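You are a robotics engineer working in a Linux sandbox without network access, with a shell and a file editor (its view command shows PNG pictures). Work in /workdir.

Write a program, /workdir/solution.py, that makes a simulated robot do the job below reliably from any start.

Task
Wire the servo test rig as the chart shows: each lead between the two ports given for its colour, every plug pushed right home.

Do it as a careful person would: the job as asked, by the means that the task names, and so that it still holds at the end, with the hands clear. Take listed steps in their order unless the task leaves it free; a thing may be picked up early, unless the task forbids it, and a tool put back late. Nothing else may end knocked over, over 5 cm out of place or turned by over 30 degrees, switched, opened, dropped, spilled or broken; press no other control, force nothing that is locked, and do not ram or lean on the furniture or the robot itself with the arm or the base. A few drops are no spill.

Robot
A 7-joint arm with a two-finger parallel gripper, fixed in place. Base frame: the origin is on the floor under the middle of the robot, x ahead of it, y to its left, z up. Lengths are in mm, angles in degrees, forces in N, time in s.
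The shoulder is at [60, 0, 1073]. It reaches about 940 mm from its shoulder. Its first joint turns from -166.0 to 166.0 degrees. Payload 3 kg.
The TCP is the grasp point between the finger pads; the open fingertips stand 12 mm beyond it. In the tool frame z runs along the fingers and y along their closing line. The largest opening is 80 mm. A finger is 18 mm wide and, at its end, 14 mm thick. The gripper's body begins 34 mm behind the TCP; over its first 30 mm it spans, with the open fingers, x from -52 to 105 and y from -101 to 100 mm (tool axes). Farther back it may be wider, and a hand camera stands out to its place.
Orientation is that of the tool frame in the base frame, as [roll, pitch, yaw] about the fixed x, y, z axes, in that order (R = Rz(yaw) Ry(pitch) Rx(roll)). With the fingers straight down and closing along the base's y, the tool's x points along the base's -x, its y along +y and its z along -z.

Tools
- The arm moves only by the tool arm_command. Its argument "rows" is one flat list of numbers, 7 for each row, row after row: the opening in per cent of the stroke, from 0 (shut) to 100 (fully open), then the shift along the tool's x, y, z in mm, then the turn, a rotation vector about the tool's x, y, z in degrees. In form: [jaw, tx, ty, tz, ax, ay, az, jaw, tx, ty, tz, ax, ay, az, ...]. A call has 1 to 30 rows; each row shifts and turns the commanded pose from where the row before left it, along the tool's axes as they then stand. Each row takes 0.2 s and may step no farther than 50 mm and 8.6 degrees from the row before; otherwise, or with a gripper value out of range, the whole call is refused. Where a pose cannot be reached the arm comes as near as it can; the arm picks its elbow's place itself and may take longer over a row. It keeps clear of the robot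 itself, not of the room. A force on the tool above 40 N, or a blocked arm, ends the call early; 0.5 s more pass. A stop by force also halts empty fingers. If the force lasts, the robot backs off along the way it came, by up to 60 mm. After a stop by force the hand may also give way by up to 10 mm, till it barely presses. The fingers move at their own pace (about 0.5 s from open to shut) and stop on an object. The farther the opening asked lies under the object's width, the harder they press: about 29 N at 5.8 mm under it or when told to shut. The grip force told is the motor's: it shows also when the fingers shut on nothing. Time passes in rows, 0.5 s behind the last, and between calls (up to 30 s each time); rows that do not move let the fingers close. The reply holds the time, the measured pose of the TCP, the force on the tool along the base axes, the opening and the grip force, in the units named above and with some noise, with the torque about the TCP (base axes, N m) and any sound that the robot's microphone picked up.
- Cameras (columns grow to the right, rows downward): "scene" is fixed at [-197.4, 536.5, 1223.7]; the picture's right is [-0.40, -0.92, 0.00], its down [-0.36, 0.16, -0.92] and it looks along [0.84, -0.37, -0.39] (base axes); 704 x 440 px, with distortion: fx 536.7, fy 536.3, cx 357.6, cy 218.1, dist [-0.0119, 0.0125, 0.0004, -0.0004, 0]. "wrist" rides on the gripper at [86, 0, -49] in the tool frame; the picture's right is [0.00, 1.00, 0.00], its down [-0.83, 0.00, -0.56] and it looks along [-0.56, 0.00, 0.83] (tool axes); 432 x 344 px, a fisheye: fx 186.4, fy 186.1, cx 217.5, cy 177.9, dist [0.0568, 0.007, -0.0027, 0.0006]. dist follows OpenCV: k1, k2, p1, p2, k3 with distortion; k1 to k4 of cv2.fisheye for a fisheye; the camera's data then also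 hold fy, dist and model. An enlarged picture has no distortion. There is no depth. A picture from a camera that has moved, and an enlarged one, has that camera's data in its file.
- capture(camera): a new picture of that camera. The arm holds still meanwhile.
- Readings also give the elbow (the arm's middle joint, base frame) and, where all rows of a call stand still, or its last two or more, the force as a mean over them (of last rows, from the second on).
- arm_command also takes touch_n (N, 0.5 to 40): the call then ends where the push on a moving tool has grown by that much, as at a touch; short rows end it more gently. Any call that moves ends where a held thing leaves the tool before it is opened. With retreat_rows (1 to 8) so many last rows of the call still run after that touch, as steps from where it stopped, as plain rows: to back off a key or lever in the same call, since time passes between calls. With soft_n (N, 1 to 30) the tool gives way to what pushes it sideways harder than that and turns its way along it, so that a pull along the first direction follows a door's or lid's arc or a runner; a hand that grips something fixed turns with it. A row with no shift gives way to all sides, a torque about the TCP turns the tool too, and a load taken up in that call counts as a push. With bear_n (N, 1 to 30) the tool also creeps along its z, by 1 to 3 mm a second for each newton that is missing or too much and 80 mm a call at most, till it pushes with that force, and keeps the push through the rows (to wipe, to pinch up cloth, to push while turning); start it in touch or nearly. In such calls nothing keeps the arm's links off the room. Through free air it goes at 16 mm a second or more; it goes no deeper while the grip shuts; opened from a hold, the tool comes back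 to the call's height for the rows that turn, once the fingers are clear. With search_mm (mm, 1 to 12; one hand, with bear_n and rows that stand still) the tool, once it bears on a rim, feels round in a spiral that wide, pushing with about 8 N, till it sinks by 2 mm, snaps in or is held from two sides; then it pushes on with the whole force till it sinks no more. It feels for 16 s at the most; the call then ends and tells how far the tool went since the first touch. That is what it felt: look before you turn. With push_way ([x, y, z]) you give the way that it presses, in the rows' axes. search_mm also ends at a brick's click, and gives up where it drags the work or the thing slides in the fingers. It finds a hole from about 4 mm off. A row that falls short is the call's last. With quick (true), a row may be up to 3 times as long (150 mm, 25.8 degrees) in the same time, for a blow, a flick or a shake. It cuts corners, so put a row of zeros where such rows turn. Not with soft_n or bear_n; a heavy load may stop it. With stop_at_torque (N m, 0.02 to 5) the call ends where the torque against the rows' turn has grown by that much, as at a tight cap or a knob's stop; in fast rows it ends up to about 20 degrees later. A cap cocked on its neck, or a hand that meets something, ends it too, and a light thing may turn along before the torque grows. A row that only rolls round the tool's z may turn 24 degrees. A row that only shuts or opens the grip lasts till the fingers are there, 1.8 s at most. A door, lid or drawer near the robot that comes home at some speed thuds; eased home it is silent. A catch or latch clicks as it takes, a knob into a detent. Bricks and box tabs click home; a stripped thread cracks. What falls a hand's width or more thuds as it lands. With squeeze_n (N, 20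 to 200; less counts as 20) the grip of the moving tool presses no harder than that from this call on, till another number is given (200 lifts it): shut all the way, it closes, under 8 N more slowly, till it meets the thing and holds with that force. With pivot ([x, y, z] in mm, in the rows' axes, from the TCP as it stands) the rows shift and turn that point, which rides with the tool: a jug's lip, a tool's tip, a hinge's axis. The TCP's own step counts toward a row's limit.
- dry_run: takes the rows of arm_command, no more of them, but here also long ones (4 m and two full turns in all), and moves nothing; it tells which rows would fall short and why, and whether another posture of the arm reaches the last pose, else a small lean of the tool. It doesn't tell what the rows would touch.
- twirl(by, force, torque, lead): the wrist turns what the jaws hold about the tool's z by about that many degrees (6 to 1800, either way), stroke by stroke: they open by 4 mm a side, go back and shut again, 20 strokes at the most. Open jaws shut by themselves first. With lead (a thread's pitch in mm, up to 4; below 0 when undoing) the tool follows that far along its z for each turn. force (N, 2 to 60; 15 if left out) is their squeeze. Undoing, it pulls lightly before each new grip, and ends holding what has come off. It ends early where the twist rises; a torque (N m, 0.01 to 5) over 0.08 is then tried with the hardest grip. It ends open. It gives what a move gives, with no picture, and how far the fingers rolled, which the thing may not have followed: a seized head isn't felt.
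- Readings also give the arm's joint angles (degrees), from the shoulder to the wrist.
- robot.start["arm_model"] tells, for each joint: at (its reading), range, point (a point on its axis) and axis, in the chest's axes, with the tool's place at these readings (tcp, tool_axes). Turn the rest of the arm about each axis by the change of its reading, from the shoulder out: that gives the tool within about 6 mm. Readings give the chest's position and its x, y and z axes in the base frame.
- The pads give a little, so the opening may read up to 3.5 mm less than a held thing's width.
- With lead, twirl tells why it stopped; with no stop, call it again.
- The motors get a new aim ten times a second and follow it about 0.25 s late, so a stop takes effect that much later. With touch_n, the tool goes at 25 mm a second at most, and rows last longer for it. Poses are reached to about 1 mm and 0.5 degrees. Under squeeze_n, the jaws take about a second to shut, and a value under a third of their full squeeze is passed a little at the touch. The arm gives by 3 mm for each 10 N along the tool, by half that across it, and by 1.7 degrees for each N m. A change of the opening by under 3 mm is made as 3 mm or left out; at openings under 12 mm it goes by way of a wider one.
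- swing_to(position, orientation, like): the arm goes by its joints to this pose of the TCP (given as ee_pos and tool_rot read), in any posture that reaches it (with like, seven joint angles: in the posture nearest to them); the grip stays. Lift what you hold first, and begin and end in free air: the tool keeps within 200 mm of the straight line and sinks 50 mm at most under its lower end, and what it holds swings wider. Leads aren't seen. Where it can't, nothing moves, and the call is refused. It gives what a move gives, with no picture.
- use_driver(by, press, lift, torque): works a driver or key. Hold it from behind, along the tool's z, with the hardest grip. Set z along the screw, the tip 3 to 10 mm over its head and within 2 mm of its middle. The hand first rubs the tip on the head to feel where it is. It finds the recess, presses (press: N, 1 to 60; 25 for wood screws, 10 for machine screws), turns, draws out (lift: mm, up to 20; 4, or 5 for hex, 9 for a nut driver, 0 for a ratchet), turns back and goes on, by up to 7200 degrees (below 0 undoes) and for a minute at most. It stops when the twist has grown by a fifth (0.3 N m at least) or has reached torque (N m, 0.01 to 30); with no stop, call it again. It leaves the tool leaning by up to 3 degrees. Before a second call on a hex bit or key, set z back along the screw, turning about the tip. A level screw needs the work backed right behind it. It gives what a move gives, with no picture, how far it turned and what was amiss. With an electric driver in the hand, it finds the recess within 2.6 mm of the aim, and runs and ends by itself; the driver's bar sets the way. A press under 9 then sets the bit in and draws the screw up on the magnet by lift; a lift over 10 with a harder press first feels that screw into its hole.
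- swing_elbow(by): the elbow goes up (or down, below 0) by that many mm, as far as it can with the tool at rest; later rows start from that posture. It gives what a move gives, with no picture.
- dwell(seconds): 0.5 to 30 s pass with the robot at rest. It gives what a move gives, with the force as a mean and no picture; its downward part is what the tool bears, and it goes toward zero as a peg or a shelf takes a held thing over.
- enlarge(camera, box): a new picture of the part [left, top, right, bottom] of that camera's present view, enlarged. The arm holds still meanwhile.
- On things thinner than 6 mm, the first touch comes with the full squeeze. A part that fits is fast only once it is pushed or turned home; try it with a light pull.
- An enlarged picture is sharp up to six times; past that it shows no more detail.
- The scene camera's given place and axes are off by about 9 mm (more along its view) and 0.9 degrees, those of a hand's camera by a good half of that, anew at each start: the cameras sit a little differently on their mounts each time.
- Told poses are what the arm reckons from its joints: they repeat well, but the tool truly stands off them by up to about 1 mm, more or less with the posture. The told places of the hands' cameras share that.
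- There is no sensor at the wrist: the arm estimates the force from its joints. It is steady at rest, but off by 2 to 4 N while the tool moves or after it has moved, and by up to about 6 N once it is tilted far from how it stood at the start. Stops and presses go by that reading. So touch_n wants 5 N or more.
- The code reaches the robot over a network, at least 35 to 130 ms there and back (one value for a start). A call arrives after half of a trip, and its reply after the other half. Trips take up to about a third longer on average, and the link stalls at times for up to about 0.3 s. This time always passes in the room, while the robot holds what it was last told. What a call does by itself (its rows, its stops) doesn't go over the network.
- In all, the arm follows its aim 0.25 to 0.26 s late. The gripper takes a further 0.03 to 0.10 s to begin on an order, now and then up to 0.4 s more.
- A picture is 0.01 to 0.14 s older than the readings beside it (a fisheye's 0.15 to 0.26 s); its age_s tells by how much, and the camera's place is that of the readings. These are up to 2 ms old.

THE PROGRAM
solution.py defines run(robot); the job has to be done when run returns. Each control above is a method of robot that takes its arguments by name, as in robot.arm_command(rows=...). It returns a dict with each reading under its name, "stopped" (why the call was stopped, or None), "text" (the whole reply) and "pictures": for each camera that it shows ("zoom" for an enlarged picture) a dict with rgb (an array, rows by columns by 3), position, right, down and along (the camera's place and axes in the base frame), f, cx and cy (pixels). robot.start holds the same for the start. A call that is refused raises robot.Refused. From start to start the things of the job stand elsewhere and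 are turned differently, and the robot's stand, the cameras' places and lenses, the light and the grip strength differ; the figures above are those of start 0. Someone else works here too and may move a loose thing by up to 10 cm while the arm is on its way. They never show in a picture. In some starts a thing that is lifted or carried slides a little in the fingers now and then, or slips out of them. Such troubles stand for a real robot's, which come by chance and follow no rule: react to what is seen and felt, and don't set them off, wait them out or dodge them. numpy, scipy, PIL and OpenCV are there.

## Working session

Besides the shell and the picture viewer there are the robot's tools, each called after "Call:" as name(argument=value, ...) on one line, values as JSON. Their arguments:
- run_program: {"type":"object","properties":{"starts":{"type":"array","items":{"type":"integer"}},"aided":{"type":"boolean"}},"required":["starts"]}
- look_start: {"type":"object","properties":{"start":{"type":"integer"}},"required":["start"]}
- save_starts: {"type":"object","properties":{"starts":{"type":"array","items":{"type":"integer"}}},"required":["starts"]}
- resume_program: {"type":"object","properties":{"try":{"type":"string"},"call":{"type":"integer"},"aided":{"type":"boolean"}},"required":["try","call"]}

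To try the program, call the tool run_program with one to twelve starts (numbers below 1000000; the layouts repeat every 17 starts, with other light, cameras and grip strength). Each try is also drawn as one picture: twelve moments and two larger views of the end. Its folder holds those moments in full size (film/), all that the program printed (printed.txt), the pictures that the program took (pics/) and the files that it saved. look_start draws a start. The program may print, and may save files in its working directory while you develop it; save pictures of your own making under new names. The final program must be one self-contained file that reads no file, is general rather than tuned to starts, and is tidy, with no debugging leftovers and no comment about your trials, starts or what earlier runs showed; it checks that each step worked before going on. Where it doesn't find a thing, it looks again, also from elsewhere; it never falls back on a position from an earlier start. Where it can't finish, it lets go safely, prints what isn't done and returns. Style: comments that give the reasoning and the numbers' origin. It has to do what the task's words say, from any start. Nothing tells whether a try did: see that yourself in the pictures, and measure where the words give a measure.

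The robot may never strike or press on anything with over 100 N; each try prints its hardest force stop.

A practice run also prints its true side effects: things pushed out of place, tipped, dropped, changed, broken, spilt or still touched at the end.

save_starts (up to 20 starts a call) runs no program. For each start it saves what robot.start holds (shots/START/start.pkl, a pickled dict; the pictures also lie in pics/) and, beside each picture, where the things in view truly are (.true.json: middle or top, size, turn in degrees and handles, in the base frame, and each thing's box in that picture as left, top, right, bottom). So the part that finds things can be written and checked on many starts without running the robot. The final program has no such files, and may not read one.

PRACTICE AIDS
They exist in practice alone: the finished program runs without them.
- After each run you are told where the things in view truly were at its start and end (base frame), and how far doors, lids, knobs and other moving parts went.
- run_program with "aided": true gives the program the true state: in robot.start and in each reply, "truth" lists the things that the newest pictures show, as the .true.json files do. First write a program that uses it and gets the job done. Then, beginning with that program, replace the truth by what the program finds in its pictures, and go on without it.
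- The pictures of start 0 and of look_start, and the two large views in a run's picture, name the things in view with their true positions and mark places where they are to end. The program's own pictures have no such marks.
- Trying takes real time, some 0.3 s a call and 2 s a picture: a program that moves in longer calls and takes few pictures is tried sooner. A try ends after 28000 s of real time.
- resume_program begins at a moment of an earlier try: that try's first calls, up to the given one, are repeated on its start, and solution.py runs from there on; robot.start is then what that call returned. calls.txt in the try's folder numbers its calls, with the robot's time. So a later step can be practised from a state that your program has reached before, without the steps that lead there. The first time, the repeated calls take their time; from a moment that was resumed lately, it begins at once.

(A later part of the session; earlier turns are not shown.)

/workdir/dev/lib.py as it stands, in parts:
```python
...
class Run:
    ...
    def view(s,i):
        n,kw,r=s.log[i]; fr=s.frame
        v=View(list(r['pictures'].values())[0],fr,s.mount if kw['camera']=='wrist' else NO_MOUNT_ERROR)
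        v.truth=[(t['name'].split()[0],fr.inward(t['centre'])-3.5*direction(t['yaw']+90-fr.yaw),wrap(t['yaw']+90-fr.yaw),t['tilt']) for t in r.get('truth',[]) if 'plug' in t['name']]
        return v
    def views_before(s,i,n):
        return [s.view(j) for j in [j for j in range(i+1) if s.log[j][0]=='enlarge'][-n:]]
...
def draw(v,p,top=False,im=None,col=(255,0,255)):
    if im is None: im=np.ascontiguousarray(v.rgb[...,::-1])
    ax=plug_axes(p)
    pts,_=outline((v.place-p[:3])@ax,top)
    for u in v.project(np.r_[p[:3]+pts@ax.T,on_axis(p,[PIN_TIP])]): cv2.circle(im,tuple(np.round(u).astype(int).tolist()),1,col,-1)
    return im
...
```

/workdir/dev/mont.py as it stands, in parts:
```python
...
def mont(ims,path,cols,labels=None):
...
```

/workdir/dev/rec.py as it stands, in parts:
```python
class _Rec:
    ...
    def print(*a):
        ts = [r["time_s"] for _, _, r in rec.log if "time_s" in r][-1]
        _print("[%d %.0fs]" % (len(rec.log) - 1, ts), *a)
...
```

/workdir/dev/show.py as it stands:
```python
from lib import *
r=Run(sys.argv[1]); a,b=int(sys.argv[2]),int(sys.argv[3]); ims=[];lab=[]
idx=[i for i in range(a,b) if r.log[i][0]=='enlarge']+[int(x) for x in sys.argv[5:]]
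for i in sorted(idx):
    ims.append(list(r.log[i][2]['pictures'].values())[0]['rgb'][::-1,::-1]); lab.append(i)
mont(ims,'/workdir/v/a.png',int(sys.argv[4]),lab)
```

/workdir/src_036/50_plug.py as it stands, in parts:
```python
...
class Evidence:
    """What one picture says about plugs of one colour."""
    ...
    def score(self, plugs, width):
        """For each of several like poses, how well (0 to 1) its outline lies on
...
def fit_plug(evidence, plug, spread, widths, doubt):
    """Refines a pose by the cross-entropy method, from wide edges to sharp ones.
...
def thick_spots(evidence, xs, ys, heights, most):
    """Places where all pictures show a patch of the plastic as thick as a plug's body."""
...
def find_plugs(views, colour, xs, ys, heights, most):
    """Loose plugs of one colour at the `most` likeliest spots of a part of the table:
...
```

View /workdir/v/a.png

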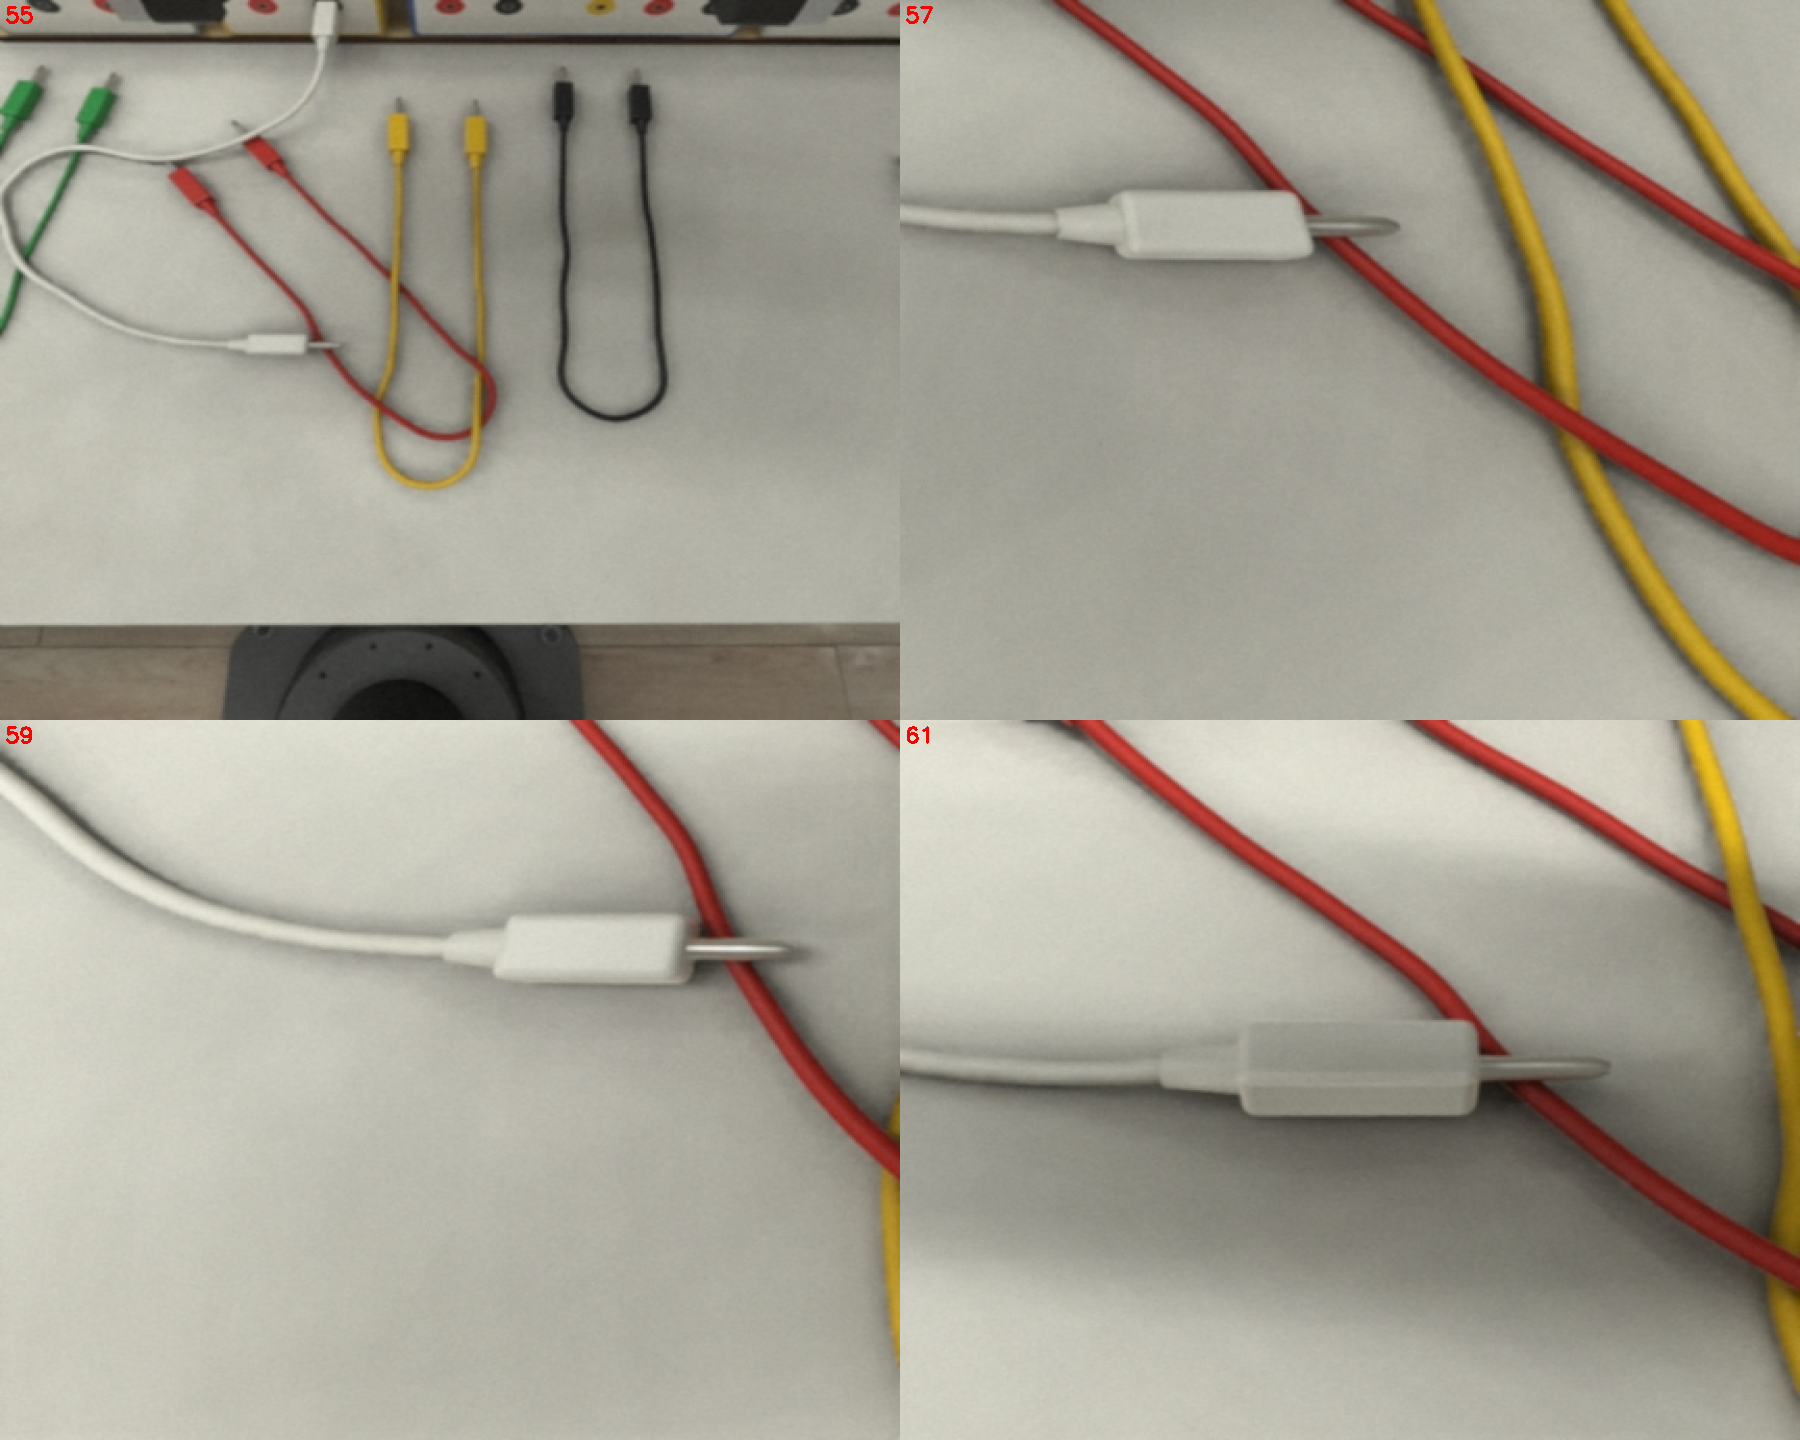

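```bash
cd /workdir && awk -F'[][ ]' '$2>=575 && $2<=930' runs/048_start51083/printed.txt | grep -v "survey \(red\|yellow\|green\|blue\|black\)" | cut -c1-230; echo; awk -F'[][ ]' '$2>=47 && $2<=130' runs/048_start51015/printed.txt | grep -v "survey \(red\|yellow\|green\|blue\|black\)" | cut -c1-230; echo;  awk -F'[][ ]' '$2>=47 && $2<=120' runs/036_start51015/printed.txt | grep -v "survey \(red\|yellow\|green\|blue\|black\)" | cut -c1-230
```

```text
[575 1398s] out 3 1.0
[575 1398s] 1398 s: a white plug is to come out of METER COM again.
[578 1403s] regrip 11.4
[579 1408s] pulled True [-79.  104.1  50.2] [0.8 0.6 0.9] 11.4 None
[582 1429s] layout 4 [-200.  120.] [-346.   36.]
[587 1457s] entered 9.6 [-7.4  0.6 -0.1] [-4.4  1.6 -0.4] False
[588 1460s] bear [-0.1  0.7 -0.4] [-24.8   1.9   6. ] snap None
[592 1464s] out 4 0.75
[594 1467s] survey white [(array([-180.,  131.,  103.]), 0.76)]
[594 1467s] ===== white [3]
[600 1475s] close [('black', array([-159.6,  106.7,    9. ,  129.2,   13.8,   -1.1]), 0.31), ('white', array([-180.2,  130.5,    6. ,  103.9,   -0.3,    4.4]), 0.66)]
[600 1475s] grasp -1 0 [-180.  130.   14.  104.    0.] cost 2.1 SWEEP back 17 True
[605 1487s] down [-0.2 -0.4  0.3] [ 0.1 -0.8  2.3] None
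[606 1488s] shut 11.4 25.7 [ 0.1 -0.7  2.4]
[607 1493s] lifted True 11.4 [-2.1  1.4  0.1]
[610 1503s] entered 8.7 [-8.3  0.8  0.3] [-6.3  1.3  3.7] False
[611 1506s] bear [-3.1  0.7 -0.7] [-25.5  -0.4   8.6] None None
[612 1515s] search [-3.5  0.6  0.5] [-9.2  0.4 -0.4] None stopped in row 10: it sank and bears again, or is held from two sides; the commanded pose is now the measured one
[613 1518s] bear [-1.3  1.1 -1. ] [-27.1  -0.7   8.8] None None
[614 1526s] search [-1.7  0.7  0.3] [-8.5  0.4 -1.6] None stopped in row 10: it sank and bears again, or is held from two sides; the commanded pose is now the measured one
[615 1529s] bear [ 1.8  0.8 -0.6] [-26.5  -1.3   9.2] snap None
[619 1534s] out 3 2.5
[622 1539s] regrip 11.4
[623 1541s] bear [-0.2  0.4 -0.7] [-26.   -0.1   9.8] None None
[624 1558s] search [-0.7  0.2 -0.8] [-8.   0.2  1.7] None None
[628 1563s] out 3 3.25
[631 1567s] regrip 11.4
[632 1568s] bear [-0.8  0.9 -0.3] [-13.    2.6   5.5] None stopped in row 4: the force on the tool passed its limit at 40 N (the readings are from after the stop); the commanded pose is now the measured one
[633 1585s] search [-0.5  0.6 -0.4] [-8.2  0.3  3.6] None None
[637 1590s] out 3 3.0
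[640 1595s] regrip 11.4
[641 1597s] bear [-1.1  0.4 -0.7] [-27.4   2.3   8.5] None None
[642 1614s] search [-1.4  0.4 -0.7] [-8.5  2.3  1.1] None None
[646 1619s] out 3 3.0
[648 1620s] out 3 3.5
[648 1620s] 1620 s: a white plug is to come out of METER COM again.
[651 1625s] regrip 11.4
[652 1629s] pulled True [-79.7 104.2  49.4] [0.5 0.8 0. ] 11.4 None
[656 1644s] laid [-205.  100.   70.   -0.    0.] None
[661 1660s] out 4 0.75
[661 1660s] 1660 s: a white plug is to come out of IN + again.
[664 1665s] regrip 11.4
[665 1670s] pulled True [-78.6  32.5  49.2] [-0.1  1.3  0.4] 11.4 None
[668 1691s] layout 3 [-160.  -10.] [-323.  -10.]
[673 1719s] entered 9.9 [-7.1  0.6  0. ] [-4.5  3.4 -0.3] False
[674 1722s] bear [-0.2  0.6 -0.2] [-25.1   2.7   5.8] snap None
[678 1726s] out 3 1.0
[685 1741s] straighten [11.9, 8.6, 2.9, 118.6, -0.8, 53.0, -29.7]
[688 1744s] survey white [(array([-143., -110.,    4.]), 0.54), (array([  28., -409.,  154.]), 0.53), (array([-21.,  91., 161.]), 0.47), (array([ -50., -222.,  164.]), 0.47)]
[688 1744s] ===== white [4]
[694 1752s] close []
[700 1760s] close []
[706 1770s] close [('white', array([-24.5, 120.9,  33.5,  89.1,   4.7,  -0. ]), 0.36)]
[712 1779s] close []
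[719 1798s] straighten [14.1, 8.7, 0.6, 118.6, -0.2, 52.8, -30.1]
[722 1800s] survey white [(array([ -23., -132.,  160.]), 0.58), (array([-155., -111.,    8.]), 0.57), (array([ -14.,  234., -103.]), 0.56), (array([ -62., -194.,   96.]), 0.55)]
[722 1800s] ===== white [4]
[728 1808s] close []
[734 1817s] close []
[740 1827s] close [('white', array([ -38.1,  230.3,   17.9, -181.6,    0.7,   -1.6]), 0.38), ('white', array([-44.8, 283.7,  32.6, -88. ,  -1.6,   3.7]), 0.32), ('white', array([ -5.4, 250.9,  31.7, -91.2,   9.1,   1.5]), 0.31)]
[746 1837s] close []
[754 1855s] survey white [(array([-139., -110.,    6.]), 0.59), (array([-188.,   -2.,    1.]), 0.52), (array([-45., 175., -85.]), 0.49), (array([ -10.,  155., -100.]), 0.48)]
[754 1855s] ===== white [4]
[760 1863s] close []
[766 1872s] close []
[772 1880s] close [('red', array([ -26.9,  140.8,   43.5, -166.4,    4.7,   -0.8]), 0.33), ('white', array([ -36. ,  135.8,   16.4, -179.3,    3. ,   -1.6]), 0.32)]
[778 1889s] close [('black', array([-31.3, 119.3,  31.7, -50.9, -20.9,   8.5]), 0.31)]
[778 1889s] ===== check
[780 1894s] out 0 0.75
[782 1896s] out 1 0.25
[784 1898s] out 2 0.0
[786 1900s] out 3 1.0
[788 1901s] out 4 None
[790 1903s] out 5 0.0
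[792 1904s] out 6 1.5
[794 1906s] out 7 0.75
[796 1908s] out 8 0.5
[798 1909s] out 9 0.75
[800 1911s] out 10 0.75
[802 1912s] out 11 1.25
[804 1916s] out 3 1.0
[804 1916s] 1916 s: a white plug is to come out of METER COM again.
[807 1921s] regrip 11.4
[808 1925s] pulled True [-76.9 103.7  50.1] [-0.6  1.3  1.7] 11.4 None
[811 1947s] layout 4 [-170.  100.] [-329.    8.]
[816 1973s] entered 9.8 [-7.2  0.5 -0.3] [-5.7  3.   4.3] False
[817 1976s] bear [-0.6  0.4 -0.4] [-25.1   2.8  10.1] snap None
[821 1980s] out 4 1.25
[827 1992s] survey white [(array([-176.,  105.,  144.]), 0.66), (array([ -50., -221.,  164.]), 0.52), (array([-160., -110.,  174.]), 0.5), (array([ -22.,  149., -178.]), 0.45)]
[827 1992s] ===== white [3]
[833 2000s] close [('red', array([-185.7,  160.2,   11.9,  157.7,   -4.6,    0.4]), 0.33), ('white', array([-176.1,  105.2,    9.2,  146.6,    1.2,   52.7]), 0.5)]
[833 2000s] grasp -4 0 [-173.  103.   15.  147.    0.] cost 0.8   True
[836 2011s] down [0.5 0.5 0. ] [-0.9  1.6  0.9] None
[837 2012s] shut 15.6 25.2 [-0.9  1.5  0.9]
[838 2016s] lifted True 15.6 [0.6 1.6 0.7]
[841 2028s] entered 1.3 [-15.7   0.4   0. ] [-0.9  1.6  0.7] True
[842 2032s] search [-1.1  0.9  0.7] [-11.2   0.7   3.2] None stopped in row 10: it sank and bears again, or is held from two sides; the commanded pose is now the measured one
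[843 2035s] bear [ 5.5  0.8 -1.5] [-23.9  -0.2   6.8] snap None
[847 2040s] out 3 6.0
[850 2045s] regrip 15.3
[851 2047s] bear [ 1.8  0.7 -1.9] [-23.8   2.4   6.4] None None
[852 2064s] search [ 1.7  0.5 -1.9] [-8.6  1.9 -0.5] None None
[856 2068s] out 3 3.25
[859 2074s] regrip 11.4
[860 2076s] bear [-1.7  0.5 -0.7] [-26.7   1.6   8.8] None None
[861 2093s] search [-2.   0.4 -0.7] [-8.4  1.7  0.7] None None
[865 2097s] out 3 2.25
[868 2102s] regrip 11.4
[869 2105s] bear [-1.1  1.  -0.9] [-26.8   0.6   8. ] None None
[870 2122s] search [-1.5  0.7 -1. ] [-8.7 -0.5  1. ] None None
[874 2126s] out 3 1.0
[874 2126s] ===== check
[876 2128s] out 0 0.5
[878 2130s] out 1 0.25
[880 2132s] out 2 None
[882 2133s] out 3 2.5
[885 2138s] regrip 11.4
[886 2140s] bear [-0.6  0.5 -0.5] [-23.9   0.7   8.4] None stopped in row 7: the force on the tool passed its limit at 40 N (the readings are from after the stop); the commanded pose is now the measured one
[887 2158s] search [-0.3  0.4 -0.5] [-7.8  0.5  2.1] None None
[891 2162s] out 3 2.75
[894 2167s] regrip 11.4
[895 2169s] bear [-1.8  0.6 -0.6] [-25.6   0.5   9.1] None stopped in row 9: the force on the tool passed its limit at 40 N (the readings are from after the stop); the commanded pose is now the measured one
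[896 2186s] search [-1.5  0.4 -0.6] [-8.3  0.4  2.8] None None
[900 2191s] out 3 2.0
[903 2196s] regrip 11.4
[904 2198s] bear [-0.   0.5 -1. ] [-26.2   0.3   9.9] None None
[905 2215s] search [-0.5  0.8  1.2] [-9.1  0.8  1.6] None None
[909 2219s] out 3 1.5
[911 2221s] out 4 0.5
[913 2222s] out 5 0.0
[915 2224s] out 6 1.5
[917 2226s] out 7 0.5
[919 2227s] out 8 0.5
[921 2229s] out 9 0.5
[923 2230s] out 10 0.5
[925 2232s] out 11 1.0
[927 2236s] out 1 0.25
[927 2236s] 2236 s: a red plug is to come out of SUPPLY + again.
[930 2241s] regrip 11.4

[54 137s] survey white [(array([-221.,  117.,  -82.]), 0.69), (array([-293.,   41., -108.]), 0.5), (array([-207.,   28.,    9.]), 0.43), (array([-227.,   71.,   -1.]), 0.41)]
[54 137s] ===== white [4]
[60 144s] close [('white', array([-222.2,  114.3,   12.5,  -79.4,  -10.1,  -15. ]), 0.44)]
[60 144s] grasp -4 0 [-223.  117.   20.  -79.   -7.] cost 2.3   True
[66 153s] close [('red', array([-230.8,   23.1,   11.6,   21.1,   13.1,    0.5]), 0.33), ('black', array([-268.9,   12.2,    8.2, -178.4,    8. ,    0.4]), 0.31)]
[72 163s] close []
[78 173s] close [('white', array([-222.6,  114.8,   12.9,  -78.5,    1.1,   -7.4]), 0.38)]
[81 182s] down [-0.2  0.6  0.3] [ 0.2 -0.4  0.3] None
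[82 183s] shut 11.2 30.6 [ 0.3 -0.4  0.5]
[83 186s] lifted True 11.2 [ 0.4 -0.9 -1.7]
[86 199s] entered -6.7 [-23.7   0.7  -0.4] [-1.3  0.8 -0.2] True
[87 216s] search [-19.1   2.7  -8.2] [-9.  -0.1 -0.8] None None
[88 219s] bear [-18.4   3.   -9. ] [-28.   -7.1  -2.5] None None
[89 236s] search [-16.7   0.3 -13.4] [-8.9 -1.2 -2. ] None None
[90 238s] bear [-13.8   1.  -18.6] [-26.1  -5.9   5.3] None None
[91 255s] search [-14.2   0.5 -17.2] [-8.2 -1.6 -0.3] None None
[92 258s] bear [-13.6  -0.  -18.1] [-28.4  -0.7   5.4] None None
[92 258s] 258 s: a white plug did not enter IN +.
[97 278s] laid [-285.   145.    70.    -0.     3.1] None
[102 294s] survey white [(array([-218.,  118.,  115.]), 0.7), (array([-225.,   36.,  -56.]), 0.58), (array([-246.,   65.,  124.]), 0.55), (array([-292.,   41., -110.]), 0.5)]
[102 294s] ===== white [4]
[108 301s] close [('black', array([-234.7,  101.8,   11.2,   61.7,   -1.2,   -0.7]), 0.34), ('white', array([-217. ,  116.3,   14.8,  112. ,   -3.2,   45.1]), 0.51), ('white', array([-251.6,   67.7,   13.3,  104.2,   -3.1,   52.5]
[108 301s] grasp -4 0 [-215.  113.   21.  112.    0.] cost 2.9   True
[114 311s] close [('white', array([-188.2,   35.6,    9.9,  -82.9,   -0.5,  -41.3]), 0.39), ('white', array([-226.9,   41.8,   16.5,  -53. ,   -0. ,   -2.7]), 0.38), ('white', array([-179.8,   65.4,    8.3, -167.7,    3.4,    6.7]
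[120 320s] close [('red', array([-238.5,   88.5,    6.8,   33.3,    1.5,   -4.9]), 0.3), ('white', array([-216.5,  116.8,   15. ,  108.2,   -5.3,   41.8]), 0.42), ('white', array([-225.9,   36.9,    5.2,  -55.9,    0.7,   -1.7]), 
[126 330s] close [('red', array([-230.1,   23.1,   10.9,   21.1,   11.1,   -0.4]), 0.33), ('red', array([-262.3,   16.9,    5.2, -164.4,    0.3,    0.5]), 0.31), ('white', array([-242.4,   56.2,    8.6,  -75.8,   -2.3,   -1.8]), 0
[129 341s] down [ 0.4  0.2 -0.1] [0.3 0.4 1.1] None
[130 342s] shut 15.0 30.7 [0.3 0.5 1.1]

[47 117s] survey white [(array([-222.,  116.,  -81.]), 0.69), (array([-293.,   43., -123.]), 0.54), (array([-205.,   28.,    9.]), 0.44), (array([-239.,   72.,  173.]), 0.44)]
[47 117s] ===== white [4]
[53 124s] close [('white', array([-222.8,  113.5,   12.8,  -78.7,  -11.4,  -10.7]), 0.45)]
[53 124s] grasp -4 0 [-223.  116.   21.  -79.   -7.] cost 2.2   True
[59 134s] close [('red', array([-230.3,   22.8,    9.5,   20.1,    8.5,    0.9]), 0.31), ('black', array([-268.6,   12. ,    8. , -178.4,    8.5,    1.3]), 0.31)]
[65 144s] close []
[71 154s] close [('white', array([-223.3,  113.7,   13.7,  -80.4,  -11.8,  -18.2]), 0.47)]
[77 164s] close [('yellow', array([-251.2,   49.9,    6.9,   93.1,   -2.6,   -1. ]), 0.31), ('white', array([-222.5,  113.5,   13. ,  -78.6,  -11.6,   -5.3]), 0.43), ('white', array([-262.1,   49.3,    5.7,   85.2,   -3.8,    1.7]
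[77 164s] grasp -4 0 [-223.  115.   22.  -79.  -14.] cost 2.6   True
[80 175s] down [0.1 0.  0.1] [ 0.6 -0.4  1.4] None
[81 176s] shut 11.2 31.1 [ 0.4 -0.4  1.5]
[82 180s] lifted True 11.2 [ 0.1 -0.8 -1.5]
[85 193s] entered -7.2 [-24.2   1.1  -0.6] [-0.9  0.5  0.4] True
[86 210s] search [-23.4   6.1   3.1] [-7.8  0.4  0.3] None None
[86 210s] 210 s: a white plug did not enter IN +.
[91 229s] laid [-265.   155.    70.     0.     4.4] None
[95 245s] straighten [24.1, -4.3, 19.1, 134.7, 1.5, 49.2, -2.7]
[98 248s] survey white [(array([-170.,  190.,  115.]), 0.71), (array([-128.,  121.,  -49.]), 0.54), (array([-293.,   42., -121.]), 0.54), (array([-171.,   65.,   19.]), 0.5)]
[98 248s] ===== white [4]
[104 255s] close [('red', array([-128.3,  177.1,    5.7,   38.9,   -0.1,   -0. ]), 0.72), ('red', array([-108.2,  144. ,   13.4,   33.7,   -6.2,   -1.1]), 0.31), ('white', array([-169.6,  188.1,    6.5,  113.6,   -4.8,    3.6]), 0
[104 255s] grasp -4 0 [-168.  185.   15.  114.   -7.] cost 0.1   True
[107 266s] down [ 0.1  0.2 -0. ] [0.3 0.6 0.7] None
[108 267s] shut 11.2 31.4 [0.3 0.5 0.8]
[109 271s] lifted True 11.2 [-0.6  0.5 -2. ]
[112 285s] entered 9.0 [-8.  -0.9 -0.9] [-3.  -1.5 -1.4] False
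[113 288s] bear [ 2.1 -0.8 -1. ] [-23.4  -1.2   4.6] snap None
[117 292s] out 4 1.0
```

```bash
cd /workdir/dev && python3 show.py 048_start51083 0 0 3 594 609 619 688 722 847 880 882 909 && python3 -c "
import cv2; a=cv2.imread('/workdir/v/a.png'); print(a.shape)"
```

```text
(1440, 1800, 3)
```

View /workdir/v/a.png

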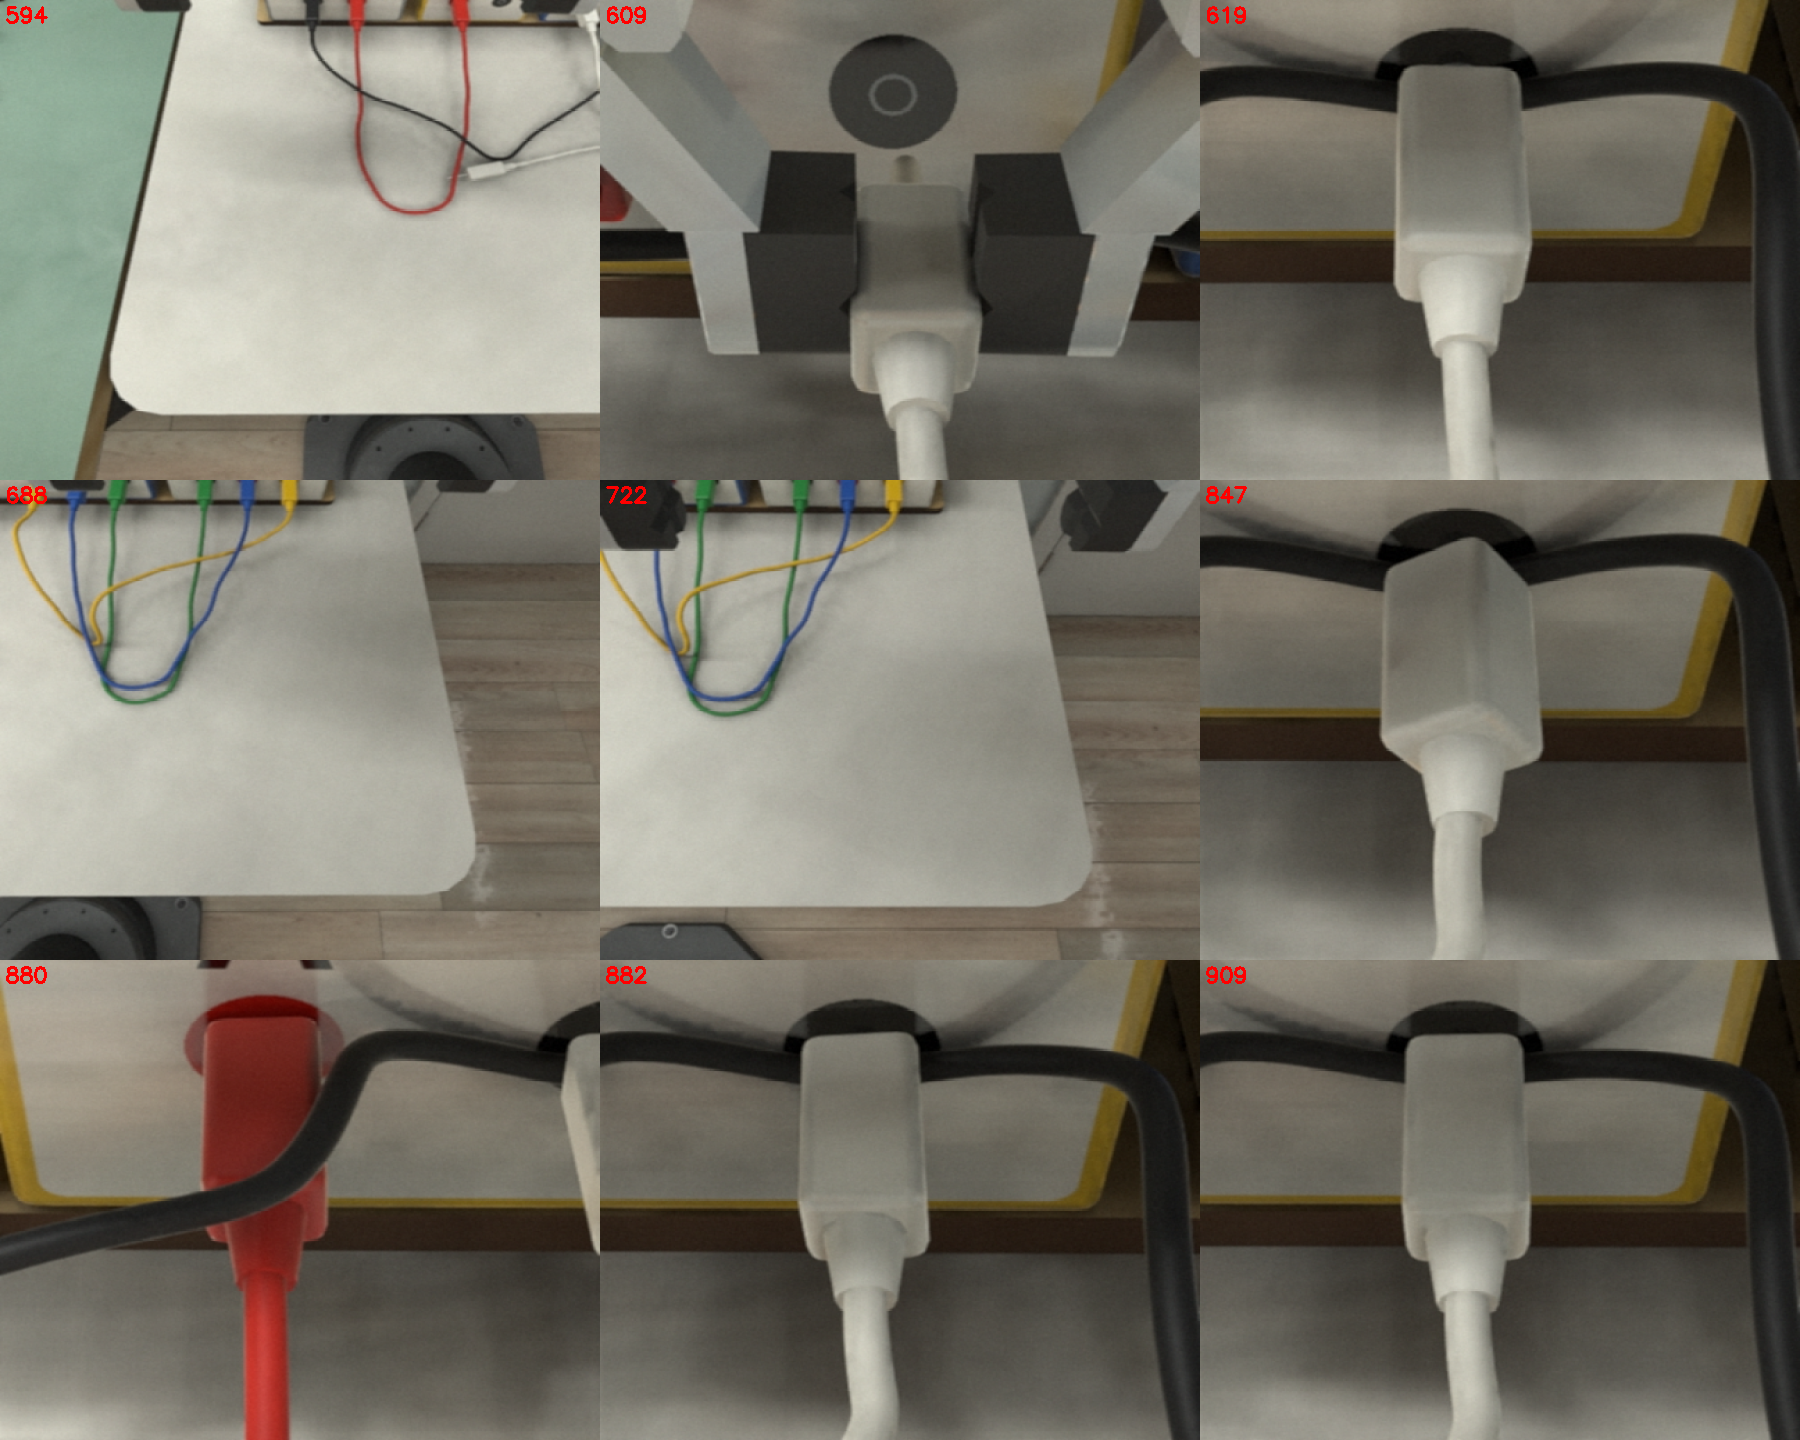

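```bash
cd /workdir/dev; cat > w1.py <<'E'
from lib import *
for name,i,guess in (('048_start51083',61,[-234,118,6,-90,0,0]),('048_start51083',95,[-234,118,6,-90,0,0]),('048_start51015',60,[-221,117,6,-82,0,0]),('036_start51015',53,[-222,116,6,-81,0,0])):
    r=Run(name); vs=r.views_before(i,3); ev=[Evidence(v,'white') for v in vs]
    xs,ys=(guess[k]+np.arange(-48,49.) for k in (0,1))
    print(name,i)
    for sub in ([0,1],[0,1,2]):
        e=[ev[k] for k in sub]
        print(' spots',thick_spots(e,xs,ys,(6,11,16,22,30),5))
        p,s=fit_plug(e,np.array(guess,float),np.diag([2.0, 2.0, 3.0, 6.0, 7.0, 10.0]),(1.6, 1.6, 1.6, 1.0, 1.0, 0.7, 0.7, 0.5, 0.5),lying_doubt)
        print(' ',sub,p,round(s,2),[round(float(x.score(p[None],.5)[0]),2) for x in ev])
        print('  find',[(p,round(s,2)) for p,s in find_plugs([vs[k] for k in sub],'white',xs,ys,(6,11,16,22,30),5)])
E
python3 w1.py; ls ../runs/*/notes.pkl | wc -l; du -sh ../runs; ls
```

```text
048_start51083 61
 spots [array([-233.,  115.,    6.]), array([-251.,   70.,    6.]), array([-186.,  113.,    6.]), array([-201.,   70.,   30.])]
  [0, 1] [-233.4  117.5    6.3  -91.3    6.     1.4] 0.61 [0.64, 0.6, 0.27]
  find [(array([-233.4,  117.5,    6.3,  -91.3,    6.2,    0.9]), 0.61), (array([-241.4,   86.6,   11.2,   44.1,   12.7,    0.6]), 0.33), (array([-185.1,   85.4,   37.7,  164.8,   -5.1,  -11.3]), 0.28), (array([-171.2,  124.7,    6.6, -182.9,   -4.3,   -2.7]), 0.21)]
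 spots [array([-233.,  119.,   22.]), array([-251.,   70.,    6.])]
  [0, 1, 2] [-233.5  117.5    6.6  -91.3    4.3   -0.5] 0.5 [0.64, 0.57, 0.31]
  find [(array([-234.4,  112.4,   15.3,  -90.6,   -2.5,   -0.4]), 0.28), (array([-242.4,   83.9,    7.6,   43. ,    7.6,    2. ]), 0.26)]
048_start51083 95
 spots [array([-233.,  115.,    6.]), array([-253.,   70.,    6.]), array([-186.,  114.,    6.]), array([-202.,   70.,   30.])]
  [0, 1] [-233.6  117.1    6.3  -91.1    5.4    0.8] 0.62 [0.66, 0.59, 0.15]
  find [(array([-233.6,  117.1,    6.3,  -91. ,    5. ,    0.9]), 0.62), (array([-241.6,   85.7,   10.5,   43.9,   13. ,   -0.4]), 0.34), (array([-185.2,   84. ,   35.5,  161.8,   -0.7,  -11.7]), 0.29), (array([-172.6,  131. ,   13.5,  172.9,  -20.6,  -54. ]), 0.24), (array([-225.9,   64.1,   27.8,   73.4,    6.9,    3.6]), 0.22)]
 spots [array([-236.,  119.,   30.]), array([-253.,   70.,    6.])]
  [0, 1, 2] [-233.8  117.4    7.3  -91.     2.9   -1.6] 0.49 [0.67, 0.53, 0.27]
  find [(array([-234.3,  115.5,   12.7,  -92.1,   13.6,    1.1]), 0.32), (array([-242.9,   81.7,    5.3,   38.7,   -0.9,    0.6]), 0.27), (array([-237.6,  114.5,   25.3,   92.3,   -0. ,   39.4]), 0.23)]
048_start51015 60
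 spots [array([-220.,  107.,   16.]), array([-173.,   69.,   11.]), array([-216.,   69.,    6.]), array([-256.,   69.,    6.]), array([-188.,  107.,    6.])]
  [0, 1] [-221.9  114.6   11.7  -80.1   -1.7    3. ] 0.5 [0.51, 0.51, 0.21]
  find [(array([-221.8,  114.3,   12.1,  -79.4,   -7.6,    4.5]), 0.5), (array([-161.6,   69.1,    5. ,  157. ,   -1. ,   -1.1]), 0.31), (array([-262.9,   73.5,   12. ,   25.8,   -1.2,    2. ]), 0.21), (array([-222.2,   68.3,    7. ,  -87.3,    4.8,   -1.2]), 0.2)]
 spots [array([-220.,  109.,    6.]), array([-173.,   69.,   11.]), array([-216.,   69.,    6.]), array([-255.,   69.,    6.]), array([-193.,  101.,   22.])]
  [0, 1, 2] [-222.1  114.3   12.7  -79.3   -9.6  -13.3] 0.44 [0.64, 0.4, 0.38]
  find [(array([-222.1,  114.3,   12.5,  -79.3,  -10. ,  -14.9]), 0.44), (array([-209.5,   54.2,    5.7, -177.5,   -0.1,    0.5]), 0.26), (array([-167.6,   75.4,   10.1,  146.5,   12.5,   -1.4]), 0.25), (array([-235.3,   76.9,    5. ,   12.7,    1.7,    0.2]), 0.21), (array([-199. ,   72.4,    6.1,  173.2,    3.2,    0.5]), 0.19)]
036_start51015 53
 spots [array([-220.,  106.,   11.]), array([-174.,   68.,   11.]), array([-218.,   68.,    6.]), array([-191.,  101.,   11.]), array([-257.,   68.,   16.])]
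  [0, 1] [-222.4  113.4   12.3  -77.5   -9.8   -4.1] 0.53 [0.66, 0.44, 0.25]
  find [(array([-222.4,  113.4,   12.3,  -77.6,  -10. ,   -4.1]), 0.53), (array([-266. ,   61.9,   11.1, -124.3,  -10.6,   -9.4]), 0.29), (array([-166.4,   75.5,   10. ,  152.7,    5.3,  -16.5]), 0.27), (array([-234.6,   79.4,    6.7,   14.2,    0.6,    1.2]), 0.22), (array([-214.3,   68.8,    8.9,   54.9,    4.6,    0.5]), 0.2)]
 spots [array([-221.,  107.,    6.]), array([-174.,   68.,    6.]), array([-218.,   68.,    6.]), array([-192.,  100.,   16.]), array([-174.,  117.,    6.])]
  [0, 1, 2] [-222.7  113.5   12.7  -78.4  -11.9   -9.3] 0.45 [0.65, 0.42, 0.35]
  find [(array([-222.7,  113.6,   12.6,  -78.6,  -11.8,  -10.1]), 0.45), (array([-164.5,   71.4,    4.7, -186.3,   -0. ,   -0.7]), 0.25), (array([-217.8,   70.6,   10.6,   87.3,   -2.4,    2.3]), 0.22), (array([-236.5,   76.5,    5. ,   14.3,   -0.3,    2.4]), 0.2)]
92
12G	../runs
b.sh
ba.py
base.py
brief.py
calls.py
cams3.pkl
cross.py
e1.py
e2.py
ed.py
ends.py
fin.py
h.sh
jall.py
joints.py
lay.py
lib.py
lids.py
light.py
m1.py
mkset.py
mont.py
push.py
rec.py
ref.pkl
resume.py
resume2.py
scenes.py
sheld.py
shift.py
show.py
sins.py
ssur.py
stops.py
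t.py
t1.py
t10.py
t11.py
t12.py
t13.py
t2.py
t20.py
t21.py
t22.py
t23.py
t24.py
t3.py
t4.py
t5.py
t6.py
t7.py
t8.py
t9.py
tchart.py
tout.py
w1.py
zooms.py
```

```bash
cd /workdir/dev && cat > w2.py <<'E'
from lib import *
r=Run('048_start51015'); p=np.array([-222.2,114.3,12.5,-79.4,-10.1,-15.])
ims=[draw(v,p,True)[::-1,::-1,::-1] for v in r.views_before(60,3)]+[r.view(85).rgb[::-1,::-1]]
mont(ims,'/workdir/v/a.png',2,[56,58,60,85])
E
python3 w2.py
```

```text
(no output)
```

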